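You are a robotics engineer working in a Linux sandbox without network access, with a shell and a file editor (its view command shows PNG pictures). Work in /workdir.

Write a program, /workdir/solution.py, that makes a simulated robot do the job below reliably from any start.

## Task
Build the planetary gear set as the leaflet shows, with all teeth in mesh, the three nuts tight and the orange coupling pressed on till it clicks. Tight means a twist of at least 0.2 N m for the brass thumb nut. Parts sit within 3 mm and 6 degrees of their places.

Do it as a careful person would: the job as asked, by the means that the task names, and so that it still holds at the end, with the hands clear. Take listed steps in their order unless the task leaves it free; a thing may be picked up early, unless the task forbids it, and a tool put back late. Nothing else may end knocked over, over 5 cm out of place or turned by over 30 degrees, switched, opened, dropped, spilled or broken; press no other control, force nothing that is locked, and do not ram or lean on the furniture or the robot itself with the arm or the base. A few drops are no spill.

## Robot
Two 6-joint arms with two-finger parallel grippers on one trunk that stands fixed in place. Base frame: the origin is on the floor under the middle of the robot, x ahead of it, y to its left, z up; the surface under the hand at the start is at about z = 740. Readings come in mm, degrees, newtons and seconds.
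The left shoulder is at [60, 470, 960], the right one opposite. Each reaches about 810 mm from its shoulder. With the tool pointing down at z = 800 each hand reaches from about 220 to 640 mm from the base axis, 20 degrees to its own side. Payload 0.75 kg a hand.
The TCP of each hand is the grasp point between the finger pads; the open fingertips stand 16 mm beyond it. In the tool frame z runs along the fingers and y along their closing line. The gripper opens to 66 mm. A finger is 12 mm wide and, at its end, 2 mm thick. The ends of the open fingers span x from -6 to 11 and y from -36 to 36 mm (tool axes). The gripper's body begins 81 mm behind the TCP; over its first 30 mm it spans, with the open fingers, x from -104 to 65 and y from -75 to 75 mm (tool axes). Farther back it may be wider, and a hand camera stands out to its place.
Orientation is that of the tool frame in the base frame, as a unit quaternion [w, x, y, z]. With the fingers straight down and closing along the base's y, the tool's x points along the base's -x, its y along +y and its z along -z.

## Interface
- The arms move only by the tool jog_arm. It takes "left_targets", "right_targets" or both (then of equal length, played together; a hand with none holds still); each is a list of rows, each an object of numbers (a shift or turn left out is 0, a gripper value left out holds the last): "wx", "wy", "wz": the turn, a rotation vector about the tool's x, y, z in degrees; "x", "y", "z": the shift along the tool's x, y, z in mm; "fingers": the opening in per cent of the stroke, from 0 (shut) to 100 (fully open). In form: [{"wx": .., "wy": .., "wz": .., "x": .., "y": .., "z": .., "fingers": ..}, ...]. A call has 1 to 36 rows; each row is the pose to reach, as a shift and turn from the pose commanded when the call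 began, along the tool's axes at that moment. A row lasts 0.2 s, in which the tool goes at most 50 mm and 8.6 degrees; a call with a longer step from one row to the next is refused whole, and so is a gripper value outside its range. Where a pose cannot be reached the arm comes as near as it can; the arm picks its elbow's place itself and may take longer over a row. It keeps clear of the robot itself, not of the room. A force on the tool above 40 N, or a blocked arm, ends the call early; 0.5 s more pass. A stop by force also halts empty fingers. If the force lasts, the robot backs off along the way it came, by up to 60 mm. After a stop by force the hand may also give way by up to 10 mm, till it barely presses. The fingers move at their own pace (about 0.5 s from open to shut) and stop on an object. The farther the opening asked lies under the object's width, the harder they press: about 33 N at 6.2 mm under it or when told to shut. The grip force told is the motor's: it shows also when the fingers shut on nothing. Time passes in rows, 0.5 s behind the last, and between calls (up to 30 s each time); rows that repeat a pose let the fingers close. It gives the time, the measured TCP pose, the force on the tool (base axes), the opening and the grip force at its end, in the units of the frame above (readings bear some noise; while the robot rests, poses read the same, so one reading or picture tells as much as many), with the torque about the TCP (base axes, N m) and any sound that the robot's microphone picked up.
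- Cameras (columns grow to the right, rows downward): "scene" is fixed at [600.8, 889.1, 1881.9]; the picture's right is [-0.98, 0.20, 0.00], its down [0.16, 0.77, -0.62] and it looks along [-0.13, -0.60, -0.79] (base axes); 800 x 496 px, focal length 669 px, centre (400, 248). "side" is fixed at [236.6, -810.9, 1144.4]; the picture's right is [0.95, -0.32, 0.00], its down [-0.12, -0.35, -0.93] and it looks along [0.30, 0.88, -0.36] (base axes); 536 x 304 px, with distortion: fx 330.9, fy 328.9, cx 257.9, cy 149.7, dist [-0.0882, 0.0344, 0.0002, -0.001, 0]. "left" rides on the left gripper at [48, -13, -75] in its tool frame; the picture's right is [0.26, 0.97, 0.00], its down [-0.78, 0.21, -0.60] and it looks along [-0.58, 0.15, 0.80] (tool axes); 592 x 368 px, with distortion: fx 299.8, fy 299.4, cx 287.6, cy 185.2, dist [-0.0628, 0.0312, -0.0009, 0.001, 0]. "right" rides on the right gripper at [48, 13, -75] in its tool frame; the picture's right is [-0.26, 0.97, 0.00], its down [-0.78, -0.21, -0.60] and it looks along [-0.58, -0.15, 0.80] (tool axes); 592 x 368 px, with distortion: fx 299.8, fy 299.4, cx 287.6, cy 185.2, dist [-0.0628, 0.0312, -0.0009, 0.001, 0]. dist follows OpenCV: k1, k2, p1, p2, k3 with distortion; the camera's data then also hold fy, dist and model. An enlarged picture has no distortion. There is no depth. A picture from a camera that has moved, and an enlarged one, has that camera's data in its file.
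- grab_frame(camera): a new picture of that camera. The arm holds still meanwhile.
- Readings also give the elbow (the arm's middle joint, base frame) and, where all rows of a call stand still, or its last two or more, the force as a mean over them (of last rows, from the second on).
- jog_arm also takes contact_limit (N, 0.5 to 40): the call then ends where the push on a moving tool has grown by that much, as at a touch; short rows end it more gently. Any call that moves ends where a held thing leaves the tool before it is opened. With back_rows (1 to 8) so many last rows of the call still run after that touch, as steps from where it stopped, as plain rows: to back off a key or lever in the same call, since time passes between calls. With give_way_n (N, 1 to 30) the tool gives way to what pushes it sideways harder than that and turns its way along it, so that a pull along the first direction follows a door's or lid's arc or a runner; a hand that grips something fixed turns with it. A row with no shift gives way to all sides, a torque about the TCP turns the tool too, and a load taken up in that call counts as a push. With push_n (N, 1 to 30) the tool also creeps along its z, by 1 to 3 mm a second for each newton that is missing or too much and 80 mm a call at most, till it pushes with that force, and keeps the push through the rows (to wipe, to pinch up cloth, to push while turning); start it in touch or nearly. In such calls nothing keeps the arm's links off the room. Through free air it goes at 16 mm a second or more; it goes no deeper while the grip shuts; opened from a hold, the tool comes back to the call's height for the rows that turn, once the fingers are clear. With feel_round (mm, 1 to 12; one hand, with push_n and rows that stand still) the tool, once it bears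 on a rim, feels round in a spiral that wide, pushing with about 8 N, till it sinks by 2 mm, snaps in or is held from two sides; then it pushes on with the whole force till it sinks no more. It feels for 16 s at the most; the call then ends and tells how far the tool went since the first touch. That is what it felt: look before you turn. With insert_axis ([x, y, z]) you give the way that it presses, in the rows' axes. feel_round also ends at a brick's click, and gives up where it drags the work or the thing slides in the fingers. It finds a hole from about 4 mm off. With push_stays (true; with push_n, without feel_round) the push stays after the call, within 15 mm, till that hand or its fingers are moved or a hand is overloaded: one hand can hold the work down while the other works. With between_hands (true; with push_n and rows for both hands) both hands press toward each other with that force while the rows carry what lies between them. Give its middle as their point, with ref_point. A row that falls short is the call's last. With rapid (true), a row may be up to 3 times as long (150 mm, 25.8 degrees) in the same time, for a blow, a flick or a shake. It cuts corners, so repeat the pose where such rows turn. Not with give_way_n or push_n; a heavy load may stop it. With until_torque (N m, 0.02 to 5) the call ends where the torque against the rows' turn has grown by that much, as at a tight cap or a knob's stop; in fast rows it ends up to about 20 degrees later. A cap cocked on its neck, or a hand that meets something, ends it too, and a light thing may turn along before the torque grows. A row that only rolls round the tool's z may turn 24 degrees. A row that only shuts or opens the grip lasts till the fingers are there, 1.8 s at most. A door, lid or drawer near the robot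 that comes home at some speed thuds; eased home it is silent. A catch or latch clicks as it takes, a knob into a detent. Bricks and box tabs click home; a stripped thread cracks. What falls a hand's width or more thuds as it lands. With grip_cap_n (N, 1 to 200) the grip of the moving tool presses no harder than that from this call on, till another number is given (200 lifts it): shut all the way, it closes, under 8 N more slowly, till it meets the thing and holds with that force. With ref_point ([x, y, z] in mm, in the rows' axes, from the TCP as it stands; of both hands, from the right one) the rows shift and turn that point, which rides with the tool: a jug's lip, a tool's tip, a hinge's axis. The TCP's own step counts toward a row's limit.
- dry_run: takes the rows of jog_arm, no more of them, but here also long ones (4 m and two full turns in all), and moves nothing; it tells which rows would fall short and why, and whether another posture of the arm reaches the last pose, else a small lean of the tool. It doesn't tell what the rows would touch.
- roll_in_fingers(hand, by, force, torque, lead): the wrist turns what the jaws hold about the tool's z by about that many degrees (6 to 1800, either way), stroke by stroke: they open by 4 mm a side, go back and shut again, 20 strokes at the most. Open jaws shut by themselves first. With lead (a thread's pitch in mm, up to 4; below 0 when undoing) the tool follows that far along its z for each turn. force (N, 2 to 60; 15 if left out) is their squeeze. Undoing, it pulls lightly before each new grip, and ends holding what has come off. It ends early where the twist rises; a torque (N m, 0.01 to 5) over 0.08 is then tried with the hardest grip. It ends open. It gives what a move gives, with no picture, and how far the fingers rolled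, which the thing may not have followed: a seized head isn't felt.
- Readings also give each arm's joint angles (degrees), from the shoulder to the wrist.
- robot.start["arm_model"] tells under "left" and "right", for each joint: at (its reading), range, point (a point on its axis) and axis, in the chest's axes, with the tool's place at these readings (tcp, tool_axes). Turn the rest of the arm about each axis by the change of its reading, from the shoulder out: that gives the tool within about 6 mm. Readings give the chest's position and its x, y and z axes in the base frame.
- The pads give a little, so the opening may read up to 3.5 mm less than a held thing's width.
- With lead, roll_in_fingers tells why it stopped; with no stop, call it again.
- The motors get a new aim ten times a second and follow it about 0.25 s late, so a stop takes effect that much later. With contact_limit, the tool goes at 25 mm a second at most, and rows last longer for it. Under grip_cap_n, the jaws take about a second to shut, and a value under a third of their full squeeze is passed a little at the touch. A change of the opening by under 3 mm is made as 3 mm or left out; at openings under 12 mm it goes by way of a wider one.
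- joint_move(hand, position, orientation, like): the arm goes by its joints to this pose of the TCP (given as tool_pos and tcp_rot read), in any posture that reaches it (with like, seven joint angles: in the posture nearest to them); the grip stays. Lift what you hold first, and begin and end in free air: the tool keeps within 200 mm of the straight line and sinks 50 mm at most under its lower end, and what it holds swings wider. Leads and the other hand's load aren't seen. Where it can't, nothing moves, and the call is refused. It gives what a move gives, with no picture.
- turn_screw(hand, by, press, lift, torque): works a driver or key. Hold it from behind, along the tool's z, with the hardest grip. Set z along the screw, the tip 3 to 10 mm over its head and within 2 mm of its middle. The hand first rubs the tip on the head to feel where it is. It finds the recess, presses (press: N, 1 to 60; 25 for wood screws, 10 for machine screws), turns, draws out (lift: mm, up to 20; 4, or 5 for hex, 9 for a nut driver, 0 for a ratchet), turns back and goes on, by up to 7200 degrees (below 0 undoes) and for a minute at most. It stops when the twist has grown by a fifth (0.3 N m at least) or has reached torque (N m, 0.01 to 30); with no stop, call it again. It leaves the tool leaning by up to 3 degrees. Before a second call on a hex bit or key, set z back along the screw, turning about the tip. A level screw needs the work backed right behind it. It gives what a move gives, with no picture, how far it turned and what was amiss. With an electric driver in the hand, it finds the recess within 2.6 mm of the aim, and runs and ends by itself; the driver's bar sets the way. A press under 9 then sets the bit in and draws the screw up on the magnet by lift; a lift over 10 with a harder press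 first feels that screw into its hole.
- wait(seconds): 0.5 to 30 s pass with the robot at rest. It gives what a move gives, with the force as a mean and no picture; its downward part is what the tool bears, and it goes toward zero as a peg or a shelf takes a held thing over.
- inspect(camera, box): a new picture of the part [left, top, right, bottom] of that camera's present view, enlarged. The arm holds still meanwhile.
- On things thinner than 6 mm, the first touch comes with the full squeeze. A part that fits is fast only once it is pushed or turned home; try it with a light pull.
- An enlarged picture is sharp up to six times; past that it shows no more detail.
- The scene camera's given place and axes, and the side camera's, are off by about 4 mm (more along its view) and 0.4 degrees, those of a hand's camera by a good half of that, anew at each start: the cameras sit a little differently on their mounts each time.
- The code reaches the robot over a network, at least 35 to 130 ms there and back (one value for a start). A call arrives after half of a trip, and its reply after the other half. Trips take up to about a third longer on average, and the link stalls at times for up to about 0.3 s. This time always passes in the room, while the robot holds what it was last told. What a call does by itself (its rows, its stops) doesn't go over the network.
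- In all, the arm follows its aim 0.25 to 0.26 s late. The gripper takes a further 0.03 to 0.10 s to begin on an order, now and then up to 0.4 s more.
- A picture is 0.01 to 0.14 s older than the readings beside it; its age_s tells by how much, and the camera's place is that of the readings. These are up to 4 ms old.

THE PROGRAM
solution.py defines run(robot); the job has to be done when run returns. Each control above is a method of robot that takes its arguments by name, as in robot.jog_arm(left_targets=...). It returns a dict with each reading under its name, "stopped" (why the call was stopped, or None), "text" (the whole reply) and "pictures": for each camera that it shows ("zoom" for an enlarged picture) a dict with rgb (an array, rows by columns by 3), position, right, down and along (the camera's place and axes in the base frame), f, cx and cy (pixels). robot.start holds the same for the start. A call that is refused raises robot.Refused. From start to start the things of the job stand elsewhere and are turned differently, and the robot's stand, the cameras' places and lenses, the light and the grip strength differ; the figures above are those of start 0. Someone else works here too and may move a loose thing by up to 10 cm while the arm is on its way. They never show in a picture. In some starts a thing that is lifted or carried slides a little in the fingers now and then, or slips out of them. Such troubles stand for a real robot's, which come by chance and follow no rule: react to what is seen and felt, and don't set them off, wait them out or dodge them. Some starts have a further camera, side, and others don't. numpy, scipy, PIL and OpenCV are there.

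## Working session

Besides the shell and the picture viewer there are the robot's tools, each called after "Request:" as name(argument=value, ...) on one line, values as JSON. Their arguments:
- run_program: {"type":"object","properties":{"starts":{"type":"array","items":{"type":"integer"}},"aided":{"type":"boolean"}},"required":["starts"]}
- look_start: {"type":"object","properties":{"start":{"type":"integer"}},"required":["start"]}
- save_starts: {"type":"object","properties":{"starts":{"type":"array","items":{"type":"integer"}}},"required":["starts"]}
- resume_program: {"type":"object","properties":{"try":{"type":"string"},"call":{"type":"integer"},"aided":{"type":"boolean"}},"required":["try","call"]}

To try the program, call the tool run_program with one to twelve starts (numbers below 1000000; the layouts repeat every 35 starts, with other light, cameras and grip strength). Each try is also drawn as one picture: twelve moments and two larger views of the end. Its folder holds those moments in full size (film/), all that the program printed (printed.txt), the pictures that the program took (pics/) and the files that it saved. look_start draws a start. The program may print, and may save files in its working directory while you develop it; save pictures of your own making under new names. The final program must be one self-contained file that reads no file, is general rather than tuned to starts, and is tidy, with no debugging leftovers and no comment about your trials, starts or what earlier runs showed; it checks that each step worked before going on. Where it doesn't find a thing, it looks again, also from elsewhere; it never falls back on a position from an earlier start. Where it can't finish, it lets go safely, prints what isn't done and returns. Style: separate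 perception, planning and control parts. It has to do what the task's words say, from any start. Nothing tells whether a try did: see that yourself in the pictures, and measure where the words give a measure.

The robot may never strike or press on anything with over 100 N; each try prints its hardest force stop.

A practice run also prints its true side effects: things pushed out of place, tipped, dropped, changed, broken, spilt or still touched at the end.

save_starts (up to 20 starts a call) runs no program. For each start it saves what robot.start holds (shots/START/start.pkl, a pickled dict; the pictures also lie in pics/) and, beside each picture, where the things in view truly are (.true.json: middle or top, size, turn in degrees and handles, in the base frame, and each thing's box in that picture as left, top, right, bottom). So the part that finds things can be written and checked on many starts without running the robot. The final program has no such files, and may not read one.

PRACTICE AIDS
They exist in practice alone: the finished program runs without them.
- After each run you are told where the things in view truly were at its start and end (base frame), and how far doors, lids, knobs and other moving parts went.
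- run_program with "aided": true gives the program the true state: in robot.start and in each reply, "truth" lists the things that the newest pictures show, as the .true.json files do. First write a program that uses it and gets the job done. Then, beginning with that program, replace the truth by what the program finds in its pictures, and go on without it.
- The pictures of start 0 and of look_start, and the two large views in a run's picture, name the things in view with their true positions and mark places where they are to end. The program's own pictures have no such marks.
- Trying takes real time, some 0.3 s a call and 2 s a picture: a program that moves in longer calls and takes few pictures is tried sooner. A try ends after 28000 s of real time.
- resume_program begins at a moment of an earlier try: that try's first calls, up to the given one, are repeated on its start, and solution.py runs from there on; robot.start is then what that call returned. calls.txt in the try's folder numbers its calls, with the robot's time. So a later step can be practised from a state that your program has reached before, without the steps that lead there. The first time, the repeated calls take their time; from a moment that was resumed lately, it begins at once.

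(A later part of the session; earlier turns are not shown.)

```bash
cd /workdir; cat src/d_parts.py src/h_bench.py
```

```text
STUDS = [polar(66, angle)[:2] for angle in (60, 180, 300)]
PIN_HOLES = [polar(30, angle)[:2] for angle in (0, 120, 240)]
BLOCK_HOLES = {(-87.5, 0, 4): 5.4, (-53.5, 0, 4): 5.4, (-19.5, 0, 4): 5.4, (50.3, 0, 4): 10.4}       # their floors and radii


def eared_disc(low, high, bore=0.0, hole=3.35):
    """The outline that housing, ring gear and cover share: a round wall with an ear for each stud."""
    shape = Shape().solid(56, low, high, bore=bore)
    for stud in STUDS:
        angle = bearing_of(stud)
        shape.arc(56, high, start=angle + 12, end=angle + 108, count=20)
        shape.arc(9.9, high, stud, angle - 90, angle + 90, count=8).arc(hole, high, stud, count=8)
        shape.solid(10, low, high, stud, bore=hole).solid(6.5, low, high, stud * 56 / 66)
    return shape


def housing_shape():
    shape = eared_disc(0, 53.9, bore=46, hole=3).post(56, 14, 51, count=4)
    shape.arc(46, 53.9, count=60).arcs((46, 30.1), (21.4, 34.7), (25.7, 35.8), count=24).solid(25.7, 30, 35.8, bore=21.6)
    shape.slab(-88, 80, -80, 80, 12)
    for stud in STUDS:
        shape.post(3, 57, 97, stud, count=8).arc(1.95, 101, stud, count=6).solid(3, 54, 101, stud)
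    return shape


def spider(shape, hub, end, low, high):
    """Adds the three arms of the carrier or its top."""
    for hole in PIN_HOLES:
        along = pose(about_z(bearing_of(hole)))
        for side in (-end, end):
            shape.line(apply(along, [hub, side, high]), apply(along, [27, side, high]), count=5)
        shape.solid(end, low, high, hole * 0.5).solid(end - 2, low, high, hole * 0.6)
    return shape


def carrier_shape():
    shape = Shape().arcs((4, 44.1), (6, 41), (10, 24.7), count=18).post(6, 26, 40, count=4)
    shape.solid(6, 25, 41).solid(4, 41, 44.1).solid(10, 0, 24.7).solid(16, 10, 15.2)
    for hole in PIN_HOLES:
        shape.arc(5.15, 22.1, hole, count=12).arc(6.2, 23.1, hole, count=12).arc(10.05, 22.7, hole, count=20)
        shape.post(10, 11, 21, hole, count=3).solid(10, 10, 22.7, hole, bore=6.2)
    return spider(shape, 15, 9.5, 10, 15.2)


def carrier_top_shape():
    shape = Shape().arcs((9.5, 9.2), (15.05, 8.9), (9.5, 0.5), count=28).solid(15, 0, 8.9, bore=9.5)
    for hole in PIN_HOLES:
        angle = bearing_of(hole)
        shape.arc(5.45, 3.7, hole, count=16).arc(9.5, 3.7, hole, angle - 90, angle + 90, count=12)
        shape.solid(9.5, 0, 3.7, hole, bore=5.45)
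        along = pose(about_z(angle))
        for side in (-9.5, 9.5):
            shape.line(apply(along, [14, side, 3.7]), apply(along, [30, side, 3.7]), count=5)
        shape.solid(7.5, 0, 3.7, hole * 0.57)
    return shape


def bearing_shape(bore, radius, height, seal):
    shape = Shape().arcs((bore + 0.75, height), (seal[0], height), (seal[1], height), (radius - 1.05, height))
    shape.arcs((radius, height - 1), (radius, 0.9), (bore, 0.9), count=24).post(radius, 2, height - 2, count=3)
    return shape.solid(radius, 0.9, height - 1, bore=bore)


def pin_shape():
    return Shape().arcs((3.55, 33), (5, 30.8), (5, 1.5), count=24).post(5, 3, 29, count=10).solid(5, 1.5, 30.8).solid(3.55, 0, 33)


def bush_shape():
    shape = Shape().arcs((5.35, 17.1), (7.2, 16.6), (11, 1.6)).post(7.2, 3, 15, count=5)
    return shape.solid(7.2, 0, 16.6, bore=5.3).solid(11, 0, 1.6, bore=7)


def planet_shape():
    shape = Shape().arcs((8.25, 15.2), (12.4, 15.2), count=40).arc(7.45, 1.7, count=16)
    return shape.solid(12.4, 0, 15.2, bore=7.6).solid(17, 0, 12, bore=13)


def ring_shape():
    return eared_disc(0, 18, bore=47.4).arc(47.4, 18, count=60).solid(48, 0, 15, bore=43.6)


def sun_shape():
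    shape = Shape().arcs((3.1, 70.9), (4.7, 68.6), (6.4, 59.8), (7.4, 58.4), (8.5, 20.8), count=20).arc(12.4, 15.1, count=40)
    shape.post(7.4, 23, 57, count=8).solid(3.1, 68, 70.9).solid(4.7, 58, 68.6).solid(7.4, 20, 58.4).solid(8.5, 15, 20.8)
    return shape.solid(12.4, 0, 15.1).solid(17, 0, 12, bore=13)


def cover_shape():
    shape = eared_disc(0, 19.3).arcs((8.95, 27.2), (17.7, 31.2), (22.9, 31.6)).arc(23, 19.4, count=20)
    return shape.solid(23, 19, 31.6, bore=17.8).solid(18, 19, 27.2, bore=9)


def nut_shape():
    shape = Shape().arcs((3.35, 15), (12, 15), count=36).post(12.9, 6, 13.5, count=4)
    return shape.solid(12.9, 6, 14, bore=3.3).solid(12, 5, 15, bore=3.3).solid(8.5, 0, 5, bore=3.3)


def coupling_shape():
    shape = Shape().arcs((17, 26), (19, 24), (19, 14), count=40).post(19, 15, 23, count=3)
    return shape.solid(17, 24, 26).solid(19, 14, 24).solid(11, 0, 14)


def parts_block_shape():
    shape = Shape().slab(-107.5, 107.5, -26, 26, 16)
    for floor, radius in BLOCK_HOLES.items():
        shape.arc(radius, 16, floor, count=int(radius) + 6).solid(radius + 11, 0, 16, floor, bore=radius)
    return shape


class Kind:
    """A kind of thing.

    grip: the width that the fingers hold and the height of their tips on the part;
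    seat: the height of its foot in the housing;
    catches: the heights over its seat at which it may catch on its way down;
    period: the turn after which its outline is the same (0 for round parts);
    teeth: their number, on a gear that must be turned to mesh; weight: in newtons;
    hue: the logarithms of red and of blue over green on its top, counted from the table's.
    """

    def __init__(self, name, shape, grip=None, seat=0.0, catches=(), period=0, teeth=0, count=1, weight=0.8, hue=(-0.13, 0.25)):
        self.name, self.shape, self.grip, self.seat, self.catches = name, shape, grip, seat, catches
        self.period, self.teeth, self.count, self.weight, self.hue = period, teeth, count, weight, hue
        self.pitch = 360 / teeth if teeth else period
        self.radius, self.height = float(np.linalg.norm(shape.crown[:, :2], axis=1).max()), float(shape.crown[:, 2].max())
        self.sway = 0.25 * self.radius               # how far its rim may drop when it slips in the fingers
        self.bounds = np.array([polar(self.radius, angle, z) for angle in range(0, 360, 45) for z in (0, self.height)])
        self.whole_shape, self.rests = shape, []

    def may_topple(self, tilts, underside):
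        """Tells the tilts at which such a part comes to rest after a fall, and the edges that then show besides."""
        self.whole_shape, self.rests = underside.include(self.shape, pose()), [about_y(tilt) @ about_z(60) for tilt in tilts]

    def resting(self, rotation, spot):
        """The pose of such a part that touches the table, turned like this, with its middle over a spot."""
        lowest = (np.vstack(self.shape.hulls) @ rotation[2]).min(initial=0.0)
        return pose(rotation, [*(spot - rotation[:, 2] * self.height / 2)[:2], TABLE - lowest])


HOUSING = Kind('gear housing', housing_shape(), (10, 42), period=360, weight=0)
PARTS_BLOCK = Kind('parts block', parts_block_shape(), period=360, hue=(-0.5, 0.5))
LARGE_BEARING = Kind('large bearing', bearing_shape(10, 21, 12, (13.3, 17.8)), (42, 6.5), 30, (5.8,))
CARRIER = Kind('planet carrier', carrier_shape(), (12, 29), 31, (11,), period=120, weight=1.9)
PIN = Kind('planet pin', pin_shape(), (10, 20), 46.5, (7.6,), count=3)
BUSH = Kind('bronze bush', bush_shape(), (14.4, 7), 54.2, (25,), count=3, hue=(0.17, -0.35))
PLANET = Kind('planet gear', planet_shape(), (33, 4), 56, (23, 15.4), teeth=15, count=3)
RING = Kind('ring gear', ring_shape(), (12, 5), 54, (47, 17.5), period=120, weight=5.8)
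SUN = Kind('sun gear shaft', sun_shape(), (14.8, 34), 55.4, (18.8, 15), teeth=15, weight=1.8)
CARRIER_TOP = Kind('carrier top', carrier_top_shape(), (30, 4.2), 71.4, (55, 7.7), period=120)
COVER = Kind('housing cover', cover_shape(), (46, 22), 71.5, (40, 29), period=120, weight=3.4, hue=(-0.38, 0.12))
SMALL_BEARING = Kind('small bearing', bearing_shape(7.5, 17.5, 11, (10.55, 14.65)), (35, 5.3), 99.2, (28, 17), hue=(0.55, 0.03))
NUT = Kind('thumb nut', nut_shape(), (25.5, 4), 90.9, (12.5,), count=3, hue=(0.06, -0.55))
COUPLING = Kind('orange coupling', coupling_shape(), (38, 15), 116.4, (11,), hue=(0.22, -0.12))
TOP_HOLE = Kind('hole of the carrier top', Shape().solid(9.5, 0, 3.7), (0, 2))
LEAFLET = [LARGE_BEARING, CARRIER, PIN, BUSH, PLANET, RING, SUN, CARRIER_TOP, COVER, SMALL_BEARING, NUT, COUPLING]
CARRIER.may_topple((33.7,), Shape())
PIN.may_topple((90,), Shape())
BUSH.may_topple((104, 180), Shape().arcs((11, 0), (5.35, 0)))
SUN.may_topple((102,), Shape())
NUT.may_topple((50, 90, 180), Shape().arcs((3.8, 0), (8.5, 0), (12, 5)))
COUPLING.may_topple((60, 90, 180), Shape().arcs((5.9, 0), (10.4, 0), (11, 14)).post(11, 2, 12))
TOPPLED = 27.0                                      # the tilt beyond which a part no longer stands on its foot
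RIDGES = (11.0, 13.4, 14.4, 15.4), 15.15            # radii on a gear's hub and along its teeth's flat ridges; their height
THREAD_PITCH = 1.0
NUT_TORQUE = 0.3                                    # N m as read, of which the wrist's own friction takes up to 0.08


class Thing:
    """One part, where it was last seen."""

    def __init__(self, kind, placed):
        self.kind, self.pose, self.mounted = kind, placed, False
        self.failures = []                          # the arms and headings with which a step failed on it

    def gap_to(self, point):
        """How far, seen from above, a point lies from this thing."""
        return float(np.linalg.norm(self.crown[:, :2] - point[:2], axis=1).min())

    @property
    def position(self):
        return self.pose[:3, 3]

    @property
    def toppled(self):
        return tilt_of(self.pose) > TOPPLED

    @property
    def shape(self):
        return self.kind.whole_shape if self.toppled else self.kind.shape

    @property
    def crown(self):
        return apply(self.pose, self.kind.shape.crown)

    @property
    def bounds(self):
        return apply(self.pose, self.kind.bounds)


class Bench:
    """What is known about the things on the table, and how pictures keep it up to date."""

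    TURNING = (CARRIER, PIN, BUSH, PLANET, CARRIER_TOP)

    def __init__(self, models):
        self.calibration = Calibration(models)
        self.housing, self.things, self.table = None, [], TableMap()
        self.lost = []                              # the parts that went missing, each where it was last known
        self.fallen = set()                         # the kinds of which a part has gone missing, and so may have toppled
        self.stuck = []                             # the parts for which no way off their place is known

    def place_housing(self, roughly):
        """Takes note of a new place of the housing."""
        self.calibration.housing_moved(roughly)
        if not self.housing:
            self.housing = Thing(HOUSING, self.calibration.housing)
            self.housing.mounted = True
            self.things.append(self.housing)
        self.move_group(self.assembly(), self.housing, self.calibration.housing)

    def learn(self, picture, fit):
        """Takes a measurement of the housing into the calibration."""
        self.calibration.add(picture.model, picture.joints, inverse(picture.camera) @ fit.pose, fit.information)
        self.move_group(self.mounted(), self.housing, self.calibration.housing)

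    def lose(self, thing):
        self.things.remove(thing)
        self.lost.append(thing)
        self.fallen.add(thing.kind)

    def set_mounted(self, thing):
        thing.mounted = True
        if len(self.mounted(thing.kind)) == thing.kind.count:
            self.things = [other for other in self.things if other.mounted or other.kind is not thing.kind]

    def in_housing(self, thing):
        return thing.position[2] > TABLE + 20 and np.linalg.norm((thing.position - self.housing.position)[:2]) < 80

    def add(self, new, beside=()):
        """Takes in a thing that was found. It replaces what was thought to stand in its place, but not what was seen beside it."""
        def gives_way(thing):
            if PARTS_BLOCK in (thing.kind, new.kind):
                return thing.kind is new.kind
            twin = thing.kind is new.kind and np.linalg.norm(thing.position - new.position) < 24
            return not thing.mounted and thing not in beside and (twin or min(map(thing.gap_to, new.crown[::3])) < 2.5)

        replaced = list(filter(gives_way, self.things))
        if new.kind in self.missing() or all(thing.kind is new.kind for thing in replaced):
            self.things = [thing for thing in self.things if thing not in replaced] + [new]

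    def imagine(self, things):
        """This bench with other things on it, for planning."""
        bench = copy.copy(self)
        bench.things = things
        return bench

    def loose(self, kind=None):
        kinds, toppled = [kind] if kind else LEAFLET, self.toppled()
        return [thing for thing in self.things if not thing.mounted and thing.kind in kinds and thing not in toppled]

    def toppled(self):
        return [thing for thing in self.things if thing.toppled and not self.in_housing(thing)]

    def missing(self):
        return [kind for kind in LEAFLET + [PARTS_BLOCK] if sum(thing.kind is kind for thing in self.things) < kind.count]

    def movable(self):
        return [thing for thing in self.loose() if thing not in self.stuck]

    def holes(self):
        """The floor and the radius of each hole in the parts block."""
        return [(apply(thing.pose, floor), radius) for thing in self.things if thing.kind is PARTS_BLOCK
                for floor, radius in BLOCK_HOLES.items()]

    def floor_under(self, point):
        return max([TABLE] + [floor[2] for floor, radius in self.holes() if np.linalg.norm((point - floor)[:2]) < radius + 2])

    def mounted(self, *kinds):
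        return [thing for thing in self.things if thing.mounted and (not kinds or thing.kind in kinds)]

    def assembly(self):
        """The housing with all that lies in it, mounted or not."""
        return [thing for thing in self.things if thing.mounted or self.in_housing(thing)]

    def obstacles(self, *but):
        return np.vstack([thing.crown for thing in self.things if thing not in but] + [np.zeros((0, 3))])

    def hiders(self, *but, near=None):
        return [(thing.kind.shape, thing.pose) for thing in self.things if thing not in but
                and (near is None or np.linalg.norm(thing.position[:2] - near[:2]) < 80 + thing.kind.radius)]

    def meshing_yaw(self, kind):
        """The turn at which a gear's teeth mesh as the carrier stands; the ring gear has a tooth in line with each stud."""
        housing = yaw_of(self.housing.pose)
        return housing + (4 if kind is SUN else -2) * (yaw_of(self.mounted(CARRIER)[0].pose) - housing)

    def slots(self, kind):
        """The free places in the housing for this kind of part."""
        if kind is PIN:
            carrier = self.mounted(CARRIER)[0]
            spots = [(apply(carrier.pose, [*hole, 22]), carrier) for hole in PIN_HOLES]
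        elif kind in (BUSH, PLANET):
            spots = [(apply(pin.pose, [0, 0, pin.kind.height]), pin) for pin in self.mounted(PIN if kind is BUSH else BUSH)]
        elif kind is NUT:
            spots = [(apply(self.housing.pose, [*stud, 101]), self.housing) for stud in STUDS]
        else:
            base = {SUN: CARRIER, CARRIER_TOP: CARRIER, SMALL_BEARING: SUN, COUPLING: SUN}.get(kind, HOUSING)
            spots = [(apply(thing.pose, [0, 0, thing.kind.height]), thing) for thing in self.mounted(base)]
        yaw = self.meshing_yaw(kind) if kind.teeth else yaw_of(spots[0][1].pose) + (60 if kind is CARRIER else 0)
        return [upright([x, y, self.housing.position[2] + kind.seat], yaw) for (x, y, _), _ in spots
                if all(math.hypot(x - other.position[0], y - other.position[1]) > 12 for other in self.mounted(kind))]

    def slot_near(self, kind, goal):
        """The free place that is nearest to a goal, turned as nearly like the goal as the part allows."""
        slot = min(self.slots(kind), key=lambda slot: np.linalg.norm((slot - goal)[:3, 3]))
        yaw = yaw_of(goal) + (wrap(yaw_of(slot) - yaw_of(goal), kind.pitch) if kind.pitch else 0)
        return pose(aligning(UP, self.housing.pose[:3, 2]) @ about_z(yaw), slot[:3, 3])

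    def move_group(self, group, lead, placed):
        change = twist_pose(pose_twist(placed @ inverse(lead.pose)))
        for thing in group:
            thing.pose = change @ thing.pose

    def shape_of(self, group, lead):
        """The shape of several things together, in the frame of one of them."""
        shape = Shape()
        for thing in group:
            relative = inverse(lead.pose) @ thing.pose
            shape.include(thing.kind.shape, upright(relative[:3, 3], yaw_of(relative)))
        return shape

    def assembly_shape(self):
        return self.shape_of(self.assembly(), self.housing) if self.housing else HOUSING.shape

    def fit_group(self, picture, group, lead, start, spread):
        hiders = self.hiders(*group, near=lead.position)
        return picture.refine(self.shape_of(group, lead), start, looseness(spread), hiders, reaches=(2.5, 1.5, 0.8, 0.5, 0.3))

    def see_assembly(self, picture, learn=False):
        """Sets the housing, with all that is in it, to where this picture shows it; then finds the carrier's turn."""
        fixed = [thing for thing in self.mounted() if thing.kind not in self.TURNING]
        self.move_group(self.mounted(), self.housing, self.calibration.housing)
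        fit = self.fit_group(picture, fixed, self.housing, self.housing.pose, (1, 1, 0.7, 0.15, 0.15, 0.4))
        if learn and fit.score > 0.5 and fit.count > 120:
            self.learn(picture, fit)
        if fit.score > 0.3:
            self.move_group(self.mounted(), self.housing, fit.pose)
        if self.mounted(CARRIER) and not self.mounted(COVER):
            self.see_carrier(picture)
        return fit

    def see_carrier(self, picture):
        """Fits the carrier with what rides on it; it turns at a touch, so other turns are tried if its last one fits badly."""
        def fit_at(angle):
            centred = self.housing.pose @ upright([0, 0, CARRIER.seat], yaw + angle)
            return self.fit_group(picture, group, carrier, centred, (0.2, 0.2, 0.3, 0.3, 0.3, 3))

        group, carrier = self.mounted(*self.TURNING), self.mounted(CARRIER)[0]
        yaw = yaw_of(inverse(self.housing.pose) @ carrier.pose)
        fit = fit_at(0)
        if fit.score < 0.55:
            other = max(map(fit_at, range(-27, 28, 6)), key=merit_of)
            if other.count > 60 and other.score > max(0.5, fit.score + 0.12):
                fit = other
        if fit.score > 0.3:
            self.move_group(group, carrier, fit.pose)
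        return fit

    def see_mounted(self, picture, thing, expected):
        """Fits a part near its place in the housing; it may still stand too high, or ride on one side."""
        kind, hiders = thing.kind, self.hiders(thing, near=expected[:3, 3])
        starts = [thing.pose] + [shifted(expected, UP * height) for height in np.arange(0, kind.catches[0] + 5, 2.0)]
        if kind is CARRIER_TOP:
            starts += [expected @ pose(turn(polar(8.5, angle + 30)), 3.7 * UP) for angle in range(0, 360, 60)]
        fits = [picture.refine(kind.shape, start, looseness((0.7, 0.7, 2, 2, 2, 5)), hiders) for start in starts]
        return picture.turn_to_teeth(kind, max(fits, key=merit_of), hiders)

    def fit_standing(self, picture, kind, guess, reach, turns, but=None):
        """Fits a thing that stands within reach of the guess: on the table, or askew on the parts block."""
        hiders, grain = self.hiders(but, near=guess[:3, 3]), 2.0 if kind.period else 1.0
        guesses = [guess @ pose(about_z(angle)) for angle in turns]
        fits = []
        for start in picture.slide(kind.shape, guesses, reach, hiders, keep=4, grain=grain):
            flat = upright([*start[:2, 3], self.floor_under(start[:3, 3])], yaw_of(start))
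            fits.append(picture.refine(kind.shape, start, looseness((5, 5, 0.5, 0.15, 0.15, 5)), hiders, flat, (2, 1.2, 0.8, 0.5, 0.3, 0.3)))
            if kind in LEAFLET and any(thing.kind is PARTS_BLOCK and thing.gap_to(start[:3, 3]) < kind.radius for thing in self.things):
                spread = (5, 5, 3, 6, 6, 5) if kind.radius > 25 else (5, 5, 3, 0.5, 0.5, 5)
                fit = picture.refine(kind.shape, start, looseness(spread), hiders, flat, (4, 3, 2, 1.5, 1.2, 0.8, 0.5, 0.3, 0.3))
                fits.append(fit._replace(score=fit.score - 0.03))
        return max(fits, key=merit_of, default=Fit(guess, 0.0, 0, np.zeros((6, 6))))

    def fit_toppled(self, picture, kind, rests, spot, reach, turns, but=None):
        """Fits a part that lies on the table in one of these ways, within reach of a spot."""
        if kind in (PIN, SUN):
            return picture.match_steel(kind, rests[0], spot, reach, turns, [thing for thing in self.things if thing is not but])
        hiders, fits = self.hiders(but, near=spot), [Fit(upright(spot), 0.0, 0, np.zeros((6, 6)))]
        for rest in rests:
            guesses = [kind.resting(about_z(angle) @ rest, spot) for angle in turns]
            for start in picture.slide(kind.whole_shape, guesses, reach, hiders, keep=4, grain=1.5):
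                loose = looseness((5, 5, 0.5, 1, 1, 8), start, upright(start[:3, 3]))
                fits.append(picture.refine(kind.whole_shape, start, loose, hiders, reaches=(2.5, 1.8, 1.2, 0.8, 0.5, 0.3, 0.3)))
        return max(fits, key=merit_of)

    def see_loose(self, picture, thing):
        """Fits a part near the place where it was last seen."""
        if self.in_housing(thing):
            self.see_assembly(picture)
            return self.see_mounted(picture, thing, self.slot_near(thing.kind, thing.pose))
        if thing.toppled:
            return self.fit_toppled(picture, thing.kind, [thing.pose[:3, :3]], thing.bounds.mean(0), 14, (-12, -6, 0, 6, 12), thing)
        return self.fit_standing(picture, thing.kind, thing.pose, 14, (-6, -3, 0, 3, 6) if thing.kind.period else (0,), thing)

    def see_held(self, picture, thing, hold):
        """Fits the part in the fingers; hold is its pose in the tool's frame as last known."""
        pinch, hiders = picture.tool @ pose(position=Gripper.PINCH), self.hiders(thing, near=(picture.tool @ hold)[:3, 3])
        slips = [(0, 0, 0), (0, 0, 6), (0, 0, -6), (-3, 0, 0), (3, 0, 0), (0, 0, 12), (0, 0, -12), *itertools.product((-3, 3), (0,), (8, -8))]
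        if thing.kind is RING:
            slips += itertools.product((0,), (6, -6, 12, -12), (0, 8, -8))
        fits = []
        for slide, droop, tip in slips:
            expected = pinch @ twist_pose([0, 0, slide, droop, tip, 0]) @ inverse(pinch) @ picture.tool @ hold
            fits.append(picture.refine(thing.shape, expected, looseness((1.5, 1, 1.5, 1.5, 2.5, 2), expected, pinch),
                                       hiders, reaches=(2.5, 1.8, 1.2, 0.8, 0.5, 0.3, 0.3)))
            if fits[-1].score > 0.65:
                break
        return picture.turn_to_teeth(thing.kind, max(fits, key=merit_of), hiders)
```

```bash
cd /workdir; cat src/i_plan.py
```

```text
# ======================================================================== planning

Grasp = collections.namedtuple('Grasp', 'cost heading lean side')
Plan = collections.namedtuple('Plan', 'cost action arm thing grasp goal blockers ground', defaults=((), None))
LEANS = (0, 6, 12, 18, 24, 30, 36, 41, 44, 47, 50, 53)
MOST_LOAD = 11.3                                    # N m; the shoulder lifts little more than this
TIGHTNESS = {7.0: 0.0, 4.0: 0.3, 2.0: 1.2, 0.7: 4.0, 0.0: math.inf}
WALLS = {HOUSING: 51.0, RING: 49.9}                 # what is too wide for the gripper is taken by its wall
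EXTRA_MOVE = 3.0                                    # the cost of carrying a part once more


def cheapest(plans):
    return min((plan for plan in plans if plan and plan.cost < math.inf), key=lambda plan: plan.cost, default=None)


def reach_of(side, point):
    return np.linalg.norm((point - SHOULDERS[side])[..., :2], axis=-1)


def viewpoint(model, point, distance, lean=0.0, swing=0.0, roll=0.0, bank=0.0):
    """A pose of the tool, as near to the wish as the arm allows, from which its camera sees a point over the fingertips."""
    heading = bearing_of(point - SHOULDERS[model.side])
    for farther, more, share in itertools.product((0, 40, 80, 140), range(0, 48 - int(lean), 4), (1.0, 0.7, 0.4)):
        rotation = about_z(heading + swing * share) @ about_x(bank * share) @ about_y(-lean - more) @ DOWN @ about_z(roll * share)
        eye = point - rotation @ unit([-0.36, 0, 0.93]) * (distance + farther)
        tool = pose(rotation, eye - rotation @ MOUNTS[model.side][:3, 3])
        if model.reaches(tool) and model.joints_for(tool)[2] > 26 and tool[2, 3] > TABLE + 115 and tool[0, 3] < 590:
            return tool
    return None


def survey_views(model, distance):
    """Poses from which an arm's camera looks down on its share of the table."""
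    sign = np.sign(SHOULDERS[model.side][1])
    aims = [SHOULDERS[model.side] * [1, 1, 0] + polar(radius, sign * angle, TABLE)
            for radius in range(300, 800, 70) for angle in range(-70, 21, 10)]
    views = [viewpoint(model, aim, distance, -12, swing) for aim in aims if aim[0] > 250 for swing in (-35, 0, 35)]
    return [view for view in views if view is not None]


def grasp_pose(kind, placed, heading, lean, side=0):
    """The tool's pose that holds a part at this pose; side tells which side of a wide part's wall is held."""
    rotation, slant, pinch, tips = leaning(heading, lean), math.radians(lean), Gripper.PINCH, kind.grip[1]
    droop = 3 * math.cos(slant) + 5 * math.sin(slant)                  # of the fingertips' corner under the pinch
    if tilt_of(placed) > TOPPLED:
        spot = np.maximum(apply(placed, UP * (tips + 5.5)), [-math.inf, -math.inf, TABLE + 1.5 + droop])
        return pose(rotation, spot - rotation @ pinch)
    if kind is NUT:                                 # it is turned on the wrist's axis, and carried by its upper half
        pinch, tips = (pinch, tips + lean / 8.5) if lean else (pinch * [0, 1, 1], tips)
    spot = polar(side * WALLS.get(kind, 0), heading + 90, tips + droop)
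    tilt = aligning(UP, placed[:3, 2])
    return pose(tilt @ rotation, placed[:3, 3] + tilt @ (spot - rotation @ pinch))


def strain(model, tool, rise, weight):
    """How awkward it is for an arm to take a weight up and down by rise over this pose."""
    poses = tool, shifted(tool, UP * rise)
    if not all(model.reaches(each) for each in poses):
        return math.inf
    joints = np.array([model.joints_for(each) for each in poses])
    load = max(shoulder_load(model.side, each, weight) for each in joints)
    if load > MOST_LOAD:
        return math.inf
    return ((max(0.0, load - MOST_LOAD + 0.9) / 0.5) ** 2 + (max(0.0, 40 - joints[:, 2].min()) / 11) ** 2
            + (joints[0, 5] / 70) ** 2 + max(0.0, 30 - joints[:, 4].min()) / 10)


def grasp_cost(model, kind, placed, grasp, rise, spare, obstacles, weight):
    tool = grasp_pose(kind, placed, *grasp[1:])
    cost = strain(model, tool, rise, weight)
    if cost < math.inf:
        cost += TIGHTNESS[Gripper(min(kind.grip[0] + spare, STROKE)).clearance(tool, obstacles)]
    return cost


def obstacles_round(bench, thing, placed, turning=False):
    """What the gripper must miss when it holds a thing at this pose, with what stands out on that thing itself."""
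    points = np.vstack([bench.obstacles(thing), bench.table.clutter])
    points = points[np.linalg.norm(points[:, :2] - placed[:2, 3], axis=1) < 200]
    if (thing.kind in WALLS or thing.toppled) and not turning:
        crown, held = thing.kind.shape.crown, WALLS.get(thing.kind, 0) + thing.kind.grip[0] / 2
        points = np.vstack([points, apply(placed, crown[np.linalg.norm(crown[:, :2], axis=1) > held + 1 + 4 * thing.toppled])])
    return points


def grasps(model, thing, lean, obstacles, weight):
    """The ways to take a thing with this lean, best first."""
    ahead, wide = bearing_of(thing.position - SHOULDERS[model.side]), thing.kind in WALLS
    angles = np.arange(-105, 106, 7.5 if wide else 15)
    if TOPPLED < tilt_of(thing.pose) < 170:         # the fingers must close across its axis
        angles = wrap(bearing_of(thing.pose[:3, 2]) - ahead + np.array([0, 180]))
    ways = [Grasp(0.0, ahead + angle, lean, side) for angle in angles for side in ((1, -1) if wide else (0,))]

    def cost(way):
        failed = sum(side == model.side and abs(wrap(heading - way.heading)) < 12 for side, heading in thing.failures)
        return lean / 8 + 0.7 * failed + grasp_cost(model, thing.kind, thing.pose, way, 20, 12, obstacles, weight)

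    return sorted(way for way in (way._replace(cost=cost(way)) for way in ways) if way.cost < math.inf)


def plan_move(arms, bench, thing, goals, mounting, leans=LEANS):
    """The best way for one of the arms to take a thing and set it at one of the goals; None if there is none."""
    kind, best = thing.kind, Plan(math.inf, 'mount' if mounting else 'carry', None, thing, None, None)
    rise = kind.catches[0] + 5 if mounting else 25
    here = obstacles_round(bench, thing, thing.pose)
    there = [obstacles_round(bench, thing, goal, not mounting) for goal in goals]
    for lean, arm in itertools.product(leans, arms):
        if lean / 8 >= best.cost or max(reach_of(arm.side, thing.position), min(reach_of(arm.side, goal[:3, 3]) for goal in goals)) > 810:
            continue
        takes = grasps(arm.model, thing, lean, here, kind.weight)
        for goal, obstacles in zip(goals, there) if takes else ():
            ahead = bearing_of(goal[:3, 3] - SHOULDERS[arm.side])
            coarseness = mounting * (max(0.0, reach_of(arm.side, goal[:3, 3]) - 575) / 25) ** 2    # of an arm that is stretched far
            if kind.period and mounting:
                options = [(take, ahead + wrap(take.heading + yaw_of(goal) - yaw_of(thing.pose) - ahead, kind.period) + extra)
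                           for take in takes for extra in (0, -kind.period, kind.period)]
            else:
                options = [(takes[0], ahead + angle) for angle in range(-105, 106, 15)]
            for take, heading in options:
                cost = take.cost + coarseness
                if cost < best.cost and abs(heading - ahead) < 110:
                    cost += grasp_cost(arm.model, kind, goal, take._replace(heading=heading), rise, 6, obstacles, kind.weight)
                    if cost < best.cost:
                        placed = upright(goal[:3, 3], yaw_of(thing.pose) + heading - take.heading)
                        best = best._replace(cost=cost, arm=arm, grasp=take, goal=placed)
    return cheapest([best])


def plan_mounting(arms, bench, thing):
    """The best way to take a part straight to its place."""
    return plan_move(arms, bench, thing, bench.slots(thing.kind), True, (0,) if thing.kind is NUT else LEANS)


def price_of(blockers):
    return sum(EXTRA_MOVE * max(1.0, blocker.kind.weight / 2) for blocker in blockers)


def with_blockers(plan, movable, *later):
    """The plan with those of the movable parts that are in its way or in that of the later plans."""
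    moves, kind = [plan, *later], plan.thing.kind
    tools = [grasp_pose(kind, move.thing.pose, *move.grasp[1:]) for move in moves]
    tools += [move.goal @ inverse(move.thing.pose) @ tool for move, tool in zip(moves, tools)]
    gripper, landing = Gripper(min(kind.grip[0] + 12, STROKE)), apply(plan.goal, kind.shape.crown)
    blockers = [other for other in movable if min(gripper.clearance(tool, other.crown) for tool in tools) < 2
                or plan.action == 'carry' and gaps_to(landing, other.crown).min() < 10]
    swept = np.vstack([apply(tool, Gripper.UNDERSIDE * share) for tool in tools for share in np.linspace(0.2, 1, 5)])
    ground = np.vstack([landing, swept[swept[:, 2] < TABLE + 25 + max([other.kind.height for other in blockers], default=0)]])
    return plan._replace(cost=plan.cost + price_of(blockers), blockers=blockers, ground=ground)


def free_spots(bench, thing, costs_of, count, keep_off=()):
    """A few places on the table, well apart, with room for this thing and the fingers; the cheapest first."""
    radius = 0.8 * thing.kind.radius if thing.kind.period else thing.kind.radius
    spots = TableMap.CELLS[::2, ::2][bench.table.room[::2, ::2] > min(0.6 * radius + 24, 47)]
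    middles = [other.position for other in bench.things if other is not thing]
    taken = np.vstack([bench.obstacles(thing), bench.table.clutter, middles, *keep_off])
    gaps = cKDTree(taken[:, :2]).query(spots[:, :2])[0] - thing.kind.radius
    cramped = (np.maximum(0, 45 - gaps) / 18) ** 2 + (np.maximum(0, 285 - spots[:, 0]) / 22) ** 2
    costs = np.where((gaps > 10) & (spots[:, 0] > 245), costs_of(spots) + cramped, math.inf)
    chosen = []
    while len(chosen) < count and len(spots) and costs.min() < math.inf:
        chosen.append(spots[costs.argmin()])
        costs[np.linalg.norm(spots - chosen[-1], axis=1) < 30] = math.inf
    return chosen


def stretch(side, kind, points):
    """A rough cost of handling a kind of part at these points."""
    reach = reach_of(side, points)
    return (np.maximum(0, reach - 570 + 18 * kind.weight) / 35) ** 2 + (np.maximum(0, 300 - reach) / 35) ** 2


def plan_relay(arms, builder, bench, thing, movable=()):
    """The best way to bring a part to a spot from which the builder mounts it well; the movable parts may have to make way."""
    others = [other for other in bench.things if other is not thing and other not in movable]
    cleared, plans = bench.imagine(others + [thing]), []
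    for arm in [arm for arm in arms if reach_of(arm.side, thing.position) < 810]:
        def costs_of(spots):
            least = min(reach_of(arm.side, thing.position) - 120, 640)
            crowding = sum(price_of([other]) * (np.linalg.norm(spots - other.position, axis=1) < other.kind.radius + thing.kind.radius + 15)
                           for other in movable)
            return (stretch(builder.side, thing.kind, spots) + stretch(arm.side, thing.kind, spots) + crowding
                    + (np.maximum(0, least - reach_of(arm.side, spots)) / 60) ** 2)

        for spot in free_spots(cleared, thing, costs_of, 4):
            first = plan_move([arm], cleared, thing, [upright(spot)], False)
            moved = first and Thing(thing.kind, first.goal)
            if second := first and plan_mounting([builder], bench.imagine(others + [moved]), moved):
                plans.append(with_blockers(first._replace(cost=first.cost + second.cost + EXTRA_MOVE), movable, second))
    return cheapest(plans)


def handover_spots(builder, bench):
    """The places at which both arms can lift the ring gear, if it is on the other arm's side."""
    spots = TableMap.CELLS[::2, ::2][bench.table.room[::2, ::2] > 55]
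    needed = any(ring.position[1] * SHOULDERS[builder.side][1] < 0 for ring in bench.loose(RING))
    return spots[needed & (np.maximum(reach_of('left', spots), reach_of('right', spots)) < 575)]


def handover_cost(gaps):
    """The cost of leaving only these gaps round the places at which the ring gear can be handed over."""
    return (np.maximum(0, RING.radius + 24 - gaps.max(-1)) / 5) ** 2 if gaps.size else 0.0


def plan_clearing(arms, builder, bench, thing, ground):
    """The best way to carry a part off some ground."""
    plans, handovers = [], handover_spots(builder, bench)
    for arm in [arm for arm in arms if reach_of(arm.side, thing.position) < 810]:
        def costs_of(spots):
            gaps = np.linalg.norm(spots[:, None] - handovers, axis=2) - thing.kind.radius
            crowding = handover_cost(np.minimum(gaps, gaps_to(bench.housing.crown, handovers))) * (thing.kind is not RING)
            return (stretch(arm.side, thing.kind, spots) + np.minimum(stretch(builder.side, thing.kind, spots), EXTRA_MOVE)
                    + np.minimum(crowding, 2 * EXTRA_MOVE) + np.linalg.norm(spots - thing.position, axis=1) / 400)

        for spot in free_spots(bench, thing, costs_of, 3, [ground, [thing.position]]):
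            if plan := plan_move([arm], bench, thing, [upright(spot)], False):
                plans.append(plan._replace(cost=plan.cost + costs_of(spot[None])[0]))
    return cheapest(plans)


def resting_place(model, bench, thing, hold, rotation):
    """A free place on the table, and its cost, for the part in an arm's fingers; it is to rest there tilted like this."""
    def costs_of(spots):
        return stretch(model.side, thing.kind, spots) + np.linalg.norm(spots - thing.position, axis=1) / 200

    def cost(placed):
        tool = placed @ inverse(hold)
        total = strain(model, tool, 25, kind.weight) + costs_of(placed[None, :3, 3])[0]
        if total == math.inf:
            return total
        obstacles = obstacles_round(bench, thing, placed, turning=True)
        if tilt_of(placed) > 60:                    # it has yet to be turned up from there
            total += min(grasp_cost(model, kind, placed, Grasp(0.0, bearing_of(-placed[:3, 2]), 47, 0), 20, 20, obstacles, kind.weight), 20)
        return total + TIGHTNESS[Gripper(kind.grip[0] + 10).clearance(tool, obstacles)]

    kind, spots = thing.kind, free_spots(bench, thing, costs_of, 10)
    places = [kind.resting(about_z(yaw) @ rotation, spot) for spot in spots for yaw in range(0, 360, 15)]
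    return min(((cost(place), place) for place in places), key=lambda choice: choice[0], default=(math.inf, None))


def plan_righting(arms, bench, thing):
    """The best way to turn a toppled part up by a quarter turn at most, or else to lay it where that can be done."""
    obstacles, tilt, plans = obstacles_round(bench, thing, thing.pose), tilt_of(thing.pose), []
    for arm, lean in itertools.product(arms, LEANS):
        for take, way in itertools.product(grasps(arm.model, thing, lean, obstacles, thing.kind.weight)[:2], (1, -1, 0)):
            swing = way * min(tilt, 90.0)
            rotation = turn(polar(swing, take.heading + 90)) @ thing.pose[:3, :3]
            cost = take.cost + tilt_of(rotation) / 4
            if abs(lean - swing) < 55 and tilt_of(rotation) < tilt + 1 and cost < min((plan.cost for plan in plans), default=math.inf):
                hold = inverse(grasp_pose(thing.kind, thing.pose, *take[1:])) @ thing.pose
                extra, goal = resting_place(arm.model, bench, thing, hold, rotation)
                plans.append(Plan(cost + extra, 'carry', arm, thing, take, goal))
    return cheapest(plans)


def housing_cost(side, placed):
    """How badly the housing stands for the arm that is to build in it."""
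    farthest = reach_of(side, apply(placed, [[*stud, 0] for stud in STUDS])).max()
    return math.inf if farthest > 582 else (max(0.0, farthest - 545) / 14) ** 2


def plan_drag(arm, bench, thing, cost_at, extra_cost):
    """The best way to draw a thing over the table toward an arm, with the parts that must make way first."""
    inward = bearing_of(SHOULDERS[arm.side] - thing.position)
    rim = thing.crown[ConvexHull(thing.crown[:, :2]).vertices]
    others = [(other, other.crown, gaps_to(rim, other.crown).min()) for other in bench.things if other is not thing
              and (not other.mounted or other is bench.housing) and other.gap_to(thing.position) < 420]
    around = obstacles_round(bench, thing, thing.pose)
    takes = [take for lean in LEANS for take in grasps(arm.model, thing, lean, around, 0.0)]
    plans = []
    for angle in range(-36, 37, 6) if takes else ():
        skews = [abs(wrap(take.heading + 90 * take.side - inward - angle)) * abs(take.side) for take in takes]
        cost, skew, take = min((take.cost + (skew / extra_cost) ** 2, skew, take) for take, skew in zip(takes, skews))
        for distance in range(20, 250, 10):
            shift = polar(distance, inward + angle)
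            goal = shifted(thing.pose, shift)
            if not arm.model.reaches(grasp_pose(thing.kind, goal, *take[1:])):
                break
            overhang = max(0.0, 45 - bench.table.room_at(apply(goal, 0.7 * thing.kind.bounds)).min()) / 15
            total = cost + cost_at(goal) + distance / 60 + (angle / 25) ** 2 + overhang ** 2
            if total == math.inf or overhang >= 3 or total > min((plan.cost for plan in plans), default=math.inf):
                continue
            margin, blockers = 9 + skew * thing.kind.radius / 400, []
            for other, crown, gap in others:
                passing, final = gaps_to(np.vstack([rim, rim + shift]), crown).min(), gaps_to(rim + shift, crown).min()
                if passing < min(margin, gap - 0.5) or other.kind in LEAFLET and final < min(margin + 8, gap):
                    blockers.append(other)
            if all(other in bench.movable() for other in blockers):
                widened = apply(thing.pose, thing.kind.shape.crown[::2] * (1 + margin / 55))
                ground = np.vstack([widened + shift * share for share in np.linspace(0, 1, 5)])
                plans.append(Plan(total + price_of(blockers), 'drag', arm, thing, take, goal, blockers, ground))
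    return cheapest(plans)


def ways_to_take(arms, bench, thing):
    """Poses of the tool that could take a part if the housing and the other parts were out of the way."""
    fixed = bench.imagine([other for other in bench.things if other.kind is PARTS_BLOCK])
    obstacles = obstacles_round(fixed, thing, thing.pose)
    return [grasp_pose(thing.kind, thing.pose, *way[1:]) for lean in LEANS for arm in arms
            for way in grasps(arm.model, thing, lean, obstacles, thing.kind.weight)]


def plan_housing(arms, builder, bench):
    """What it takes to make an arm the builder: a drag of the housing, which may be none, and its cost."""
    def cost_at(placed):
        cost = housing_cost(builder.side, placed)
        if cost < math.inf:
            built = apply(placed, outline)
            shut_in = sum(all(gripper.clearance(tool, built) < 4 for tool in tools) for gripper, tools in far if tools)
            cost += 15 * shut_in + handover_cost(gaps_to(apply(placed, HOUSING.shape.hulls[-1]), handovers))
        return cost

    housing, handovers = bench.housing, handover_spots(builder, bench)
    outline = np.vstack([kind.shape.crown[::3] + UP * kind.seat for kind in (HOUSING, COVER, SUN)])
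    far = [(Gripper(thing.kind.grip[0] + 12), ways_to_take(arms, bench, thing)) for thing in bench.loose() if thing.kind is not RING
           and min(reach_of(arm.side, thing.position) for arm in arms) > 590 and thing.gap_to(housing.position) < 260]
    stay = Plan(cost_at(housing.pose), None, builder, housing, None, housing.pose)
    return cheapest([stay, plan_drag(builder, bench, housing, lambda goal: 2 + cost_at(goal), 22)])


def choose_builder(arms, bench):
    def cost(arm):
        plan = plan_housing(arms, arm, bench)
        fetching = sum(min(stretch(arm.side, thing.kind, thing.position), EXTRA_MOVE) for thing in bench.loose())
        return fetching + (plan.cost if plan else 100 + reach_of(arm.side, bench.housing.position))

    return min(arms, key=cost)


def plan_slide(arms, builder, bench, thing):
    """The best way to draw a part that is too far to be lifted well toward one of the arms."""
    def cost_at(arm, goal):
        return stretch(arm.side, thing.kind, goal[:3, 3]) + 15 * (arm is not builder)

    if min(stretch(arm.side, thing.kind, thing.position) for arm in arms) < 5:
        return None
    return cheapest(plan_drag(arm, bench, thing, functools.partial(cost_at, arm), 60) for arm in arms)


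def plan_rake(arms, bench, thing):
    """The best way to draw the carrier top nearer with a fingertip in one of its holes."""
    obstacles, plans = obstacles_round(bench, thing, thing.pose), []
    for arm, hole, lean in itertools.product(arms, PIN_HOLES, LEANS):
        handle = Thing(TOP_HOLE, thing.pose @ pose(position=[*hole, 0]))
        for take in grasps(arm.model, handle, lean, obstacles, 0.0):
            goal = shifted(handle.pose, polar(-45, take.heading))
            cost = take.cost + grasp_cost(arm.model, TOP_HOLE, goal, take, 20, 12, obstacles, 0.0)
            ground = np.vstack([thing.crown, apply(goal, TOP_HOLE.bounds * 2)])
            blockers = [other for other in bench.things if other is not thing and gaps_to(ground, other.crown).min() < 4]
            if all(other in bench.movable() for other in blockers):
                plans.append(Plan(cost + price_of(blockers), 'rake', arm, thing, take._replace(side=hole), goal, blockers, ground))
    return cheapest(plans)


def plan_part(arms, builder, bench, things):
    """The next step toward mounting one of these like parts; each way round is weighed only if the simpler ones are awkward."""
    plan = cheapest(plan_mounting(arms, bench, thing) for thing in things)
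    things = [plan.thing] if plan else things
    if not plan and things[0].kind is RING and (slide := plan_slide(arms, builder, bench, things[0])):
        return slide
    if not plan or plan.cost > EXTRA_MOVE + 2:
        plan = cheapest([plan] + [plan_relay(arms, builder, bench, thing) for thing in things])
    for thing in things if not plan or plan.cost > 3 * EXTRA_MOVE else ():
        movable = [other for other in bench.movable() if other is not thing]
        straight = plan_mounting(arms, bench.imagine([other for other in bench.things if other not in movable]), thing)
        plan = cheapest([plan, straight and with_blockers(straight, movable), plan_relay(arms, builder, bench, thing, movable)])
    plan = plan or cheapest(plan_slide(arms, builder, bench, thing) for thing in things)
    return plan or (plan_rake(arms, bench, things[0]) if things[0].kind is CARRIER_TOP else None)


def first_step(arms, builder, bench, plan, depth=2):
    """The plan itself, or the first step toward getting a part out of its way."""
    if not plan or not plan.blockers:
        return plan
    step = cheapest(plan_clearing(arms, builder, bench, blocker, plan.ground) for blocker in plan.blockers)
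    if step or not depth:
        return step
    slide = cheapest(plan_slide(arms, builder, bench, blocker) for blocker in plan.blockers)
    return first_step(arms, builder, bench, slide, depth - 1)


def next_step(planner, arms, builder, bench, *arguments):
    """The first step of the planner's best plan whose way can be cleared; None if there is none."""
    bench.stuck = []
    while plan := planner(arms, builder, bench, *arguments):
        if step := first_step(arms, builder, bench, plan):
            return step
        bench.stuck += plan.blockers
    return None


def within_reach(model, tool, weight=0.0):
    """The pose itself, or one as much nearer to the shoulder, farther from the trunk or tipped down as the arm needs."""
    inward = unit((SHOULDERS[model.side] - tool[:3, 3]) * [1, 1, 0])
    for _ in range(60):
        joints = model.joints_for(tool)
        if joints[2] > 22 and shoulder_load(model.side, joints, weight) < MOST_LOAD + 0.2:
            break
        tool = shifted(tool, 3 * inward)
    return model.bent(shifted(tool, [max(0.0, -trunk_gap(chain(model.side, joints)[0])), 0, 0]), 11)


def hover_pose(model, tool, rise, obstacles):
    """A pose at least rise over the tool's, at which the fingers can open all the way."""
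    for extra in range(0, 120, 10):
        hover = within_reach(model, shifted(tool, UP * (rise + extra)))
        if Gripper(STROKE).clearance(hover, obstacles) >= 7:
            break
    return hover


def least_height(tool, load, obstacles):
    """How high the tool must be for the points of load, given in its frame, to pass over the obstacles."""
    points = apply(tool, load)
    under = np.linalg.norm(points[:, None, :2] - obstacles[:, :2], axis=2) < 48
    tops = np.where(under, obstacles[:, 2], TABLE).max(1, initial=TABLE + 10)
    return tool[2, 3] + np.max(tops + 18 - points[:, 2])


def route(model, start, goal, bench, held, hold):
    """A path from start to goal, over the things on the table and in front of what stands behind them."""
    load, weight = Gripper.UNDERSIDE, held.kind.weight if held else 0.0
    if held:
        load = np.vstack([load, apply(hold, held.kind.bounds - UP * held.kind.sway)])
    leave, arrive, clutter = start, goal, bench.table.clutter
    if len(clutter):
        width = 60 + (2 * held.kind.radius if held else 0)
        gaps, nearest = cKDTree(clutter[:, :2]).query(np.linspace(start[:2, 3], goal[:2, 3], 25))
        if gaps.min() < min(width + 30, gaps[0] - 5, gaps[-1] - 5):
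            front = clutter[nearest, 0].min() - width
            leave, arrive = (shifted(end, [min(0.0, front - end[0, 3]), 0, 0]) for end in (start, goal))
    first, last = model.joints_for(leave), model.joints_for(arrive)
    count = math.ceil(max(np.max(np.abs(last - first) / [4, 4, 5, 5, 5, 6]), np.linalg.norm(arrive[:3, 3] - leave[:3, 3]) / 28)) + 1
    across = [pose(model.tool(first + (last - first) * share)[:3, :3], leave[:3, 3] + (arrive - leave)[:3, 3] * share)
              for share in 0.5 - 0.5 * np.cos(np.pi * np.arange(1, count + 1) / count)]
    level = between(start, leave) + across + between(arrive, goal)
    obstacles = bench.obstacles(held)[::3]
    floor = max(least_height(within_reach(model, tool, weight), load, obstacles) for tool in [start] + level)
    up, *level = (within_reach(model, shifted(tool, UP * max(0.0, floor - tool[2, 3])), weight) for tool in [start] + level)
    near = between(goal, level[-1], 5.0)[0]
    return between(start, up, 22) + level + between(level[-1], near, 18) + between(near, goal, 2.0)
```

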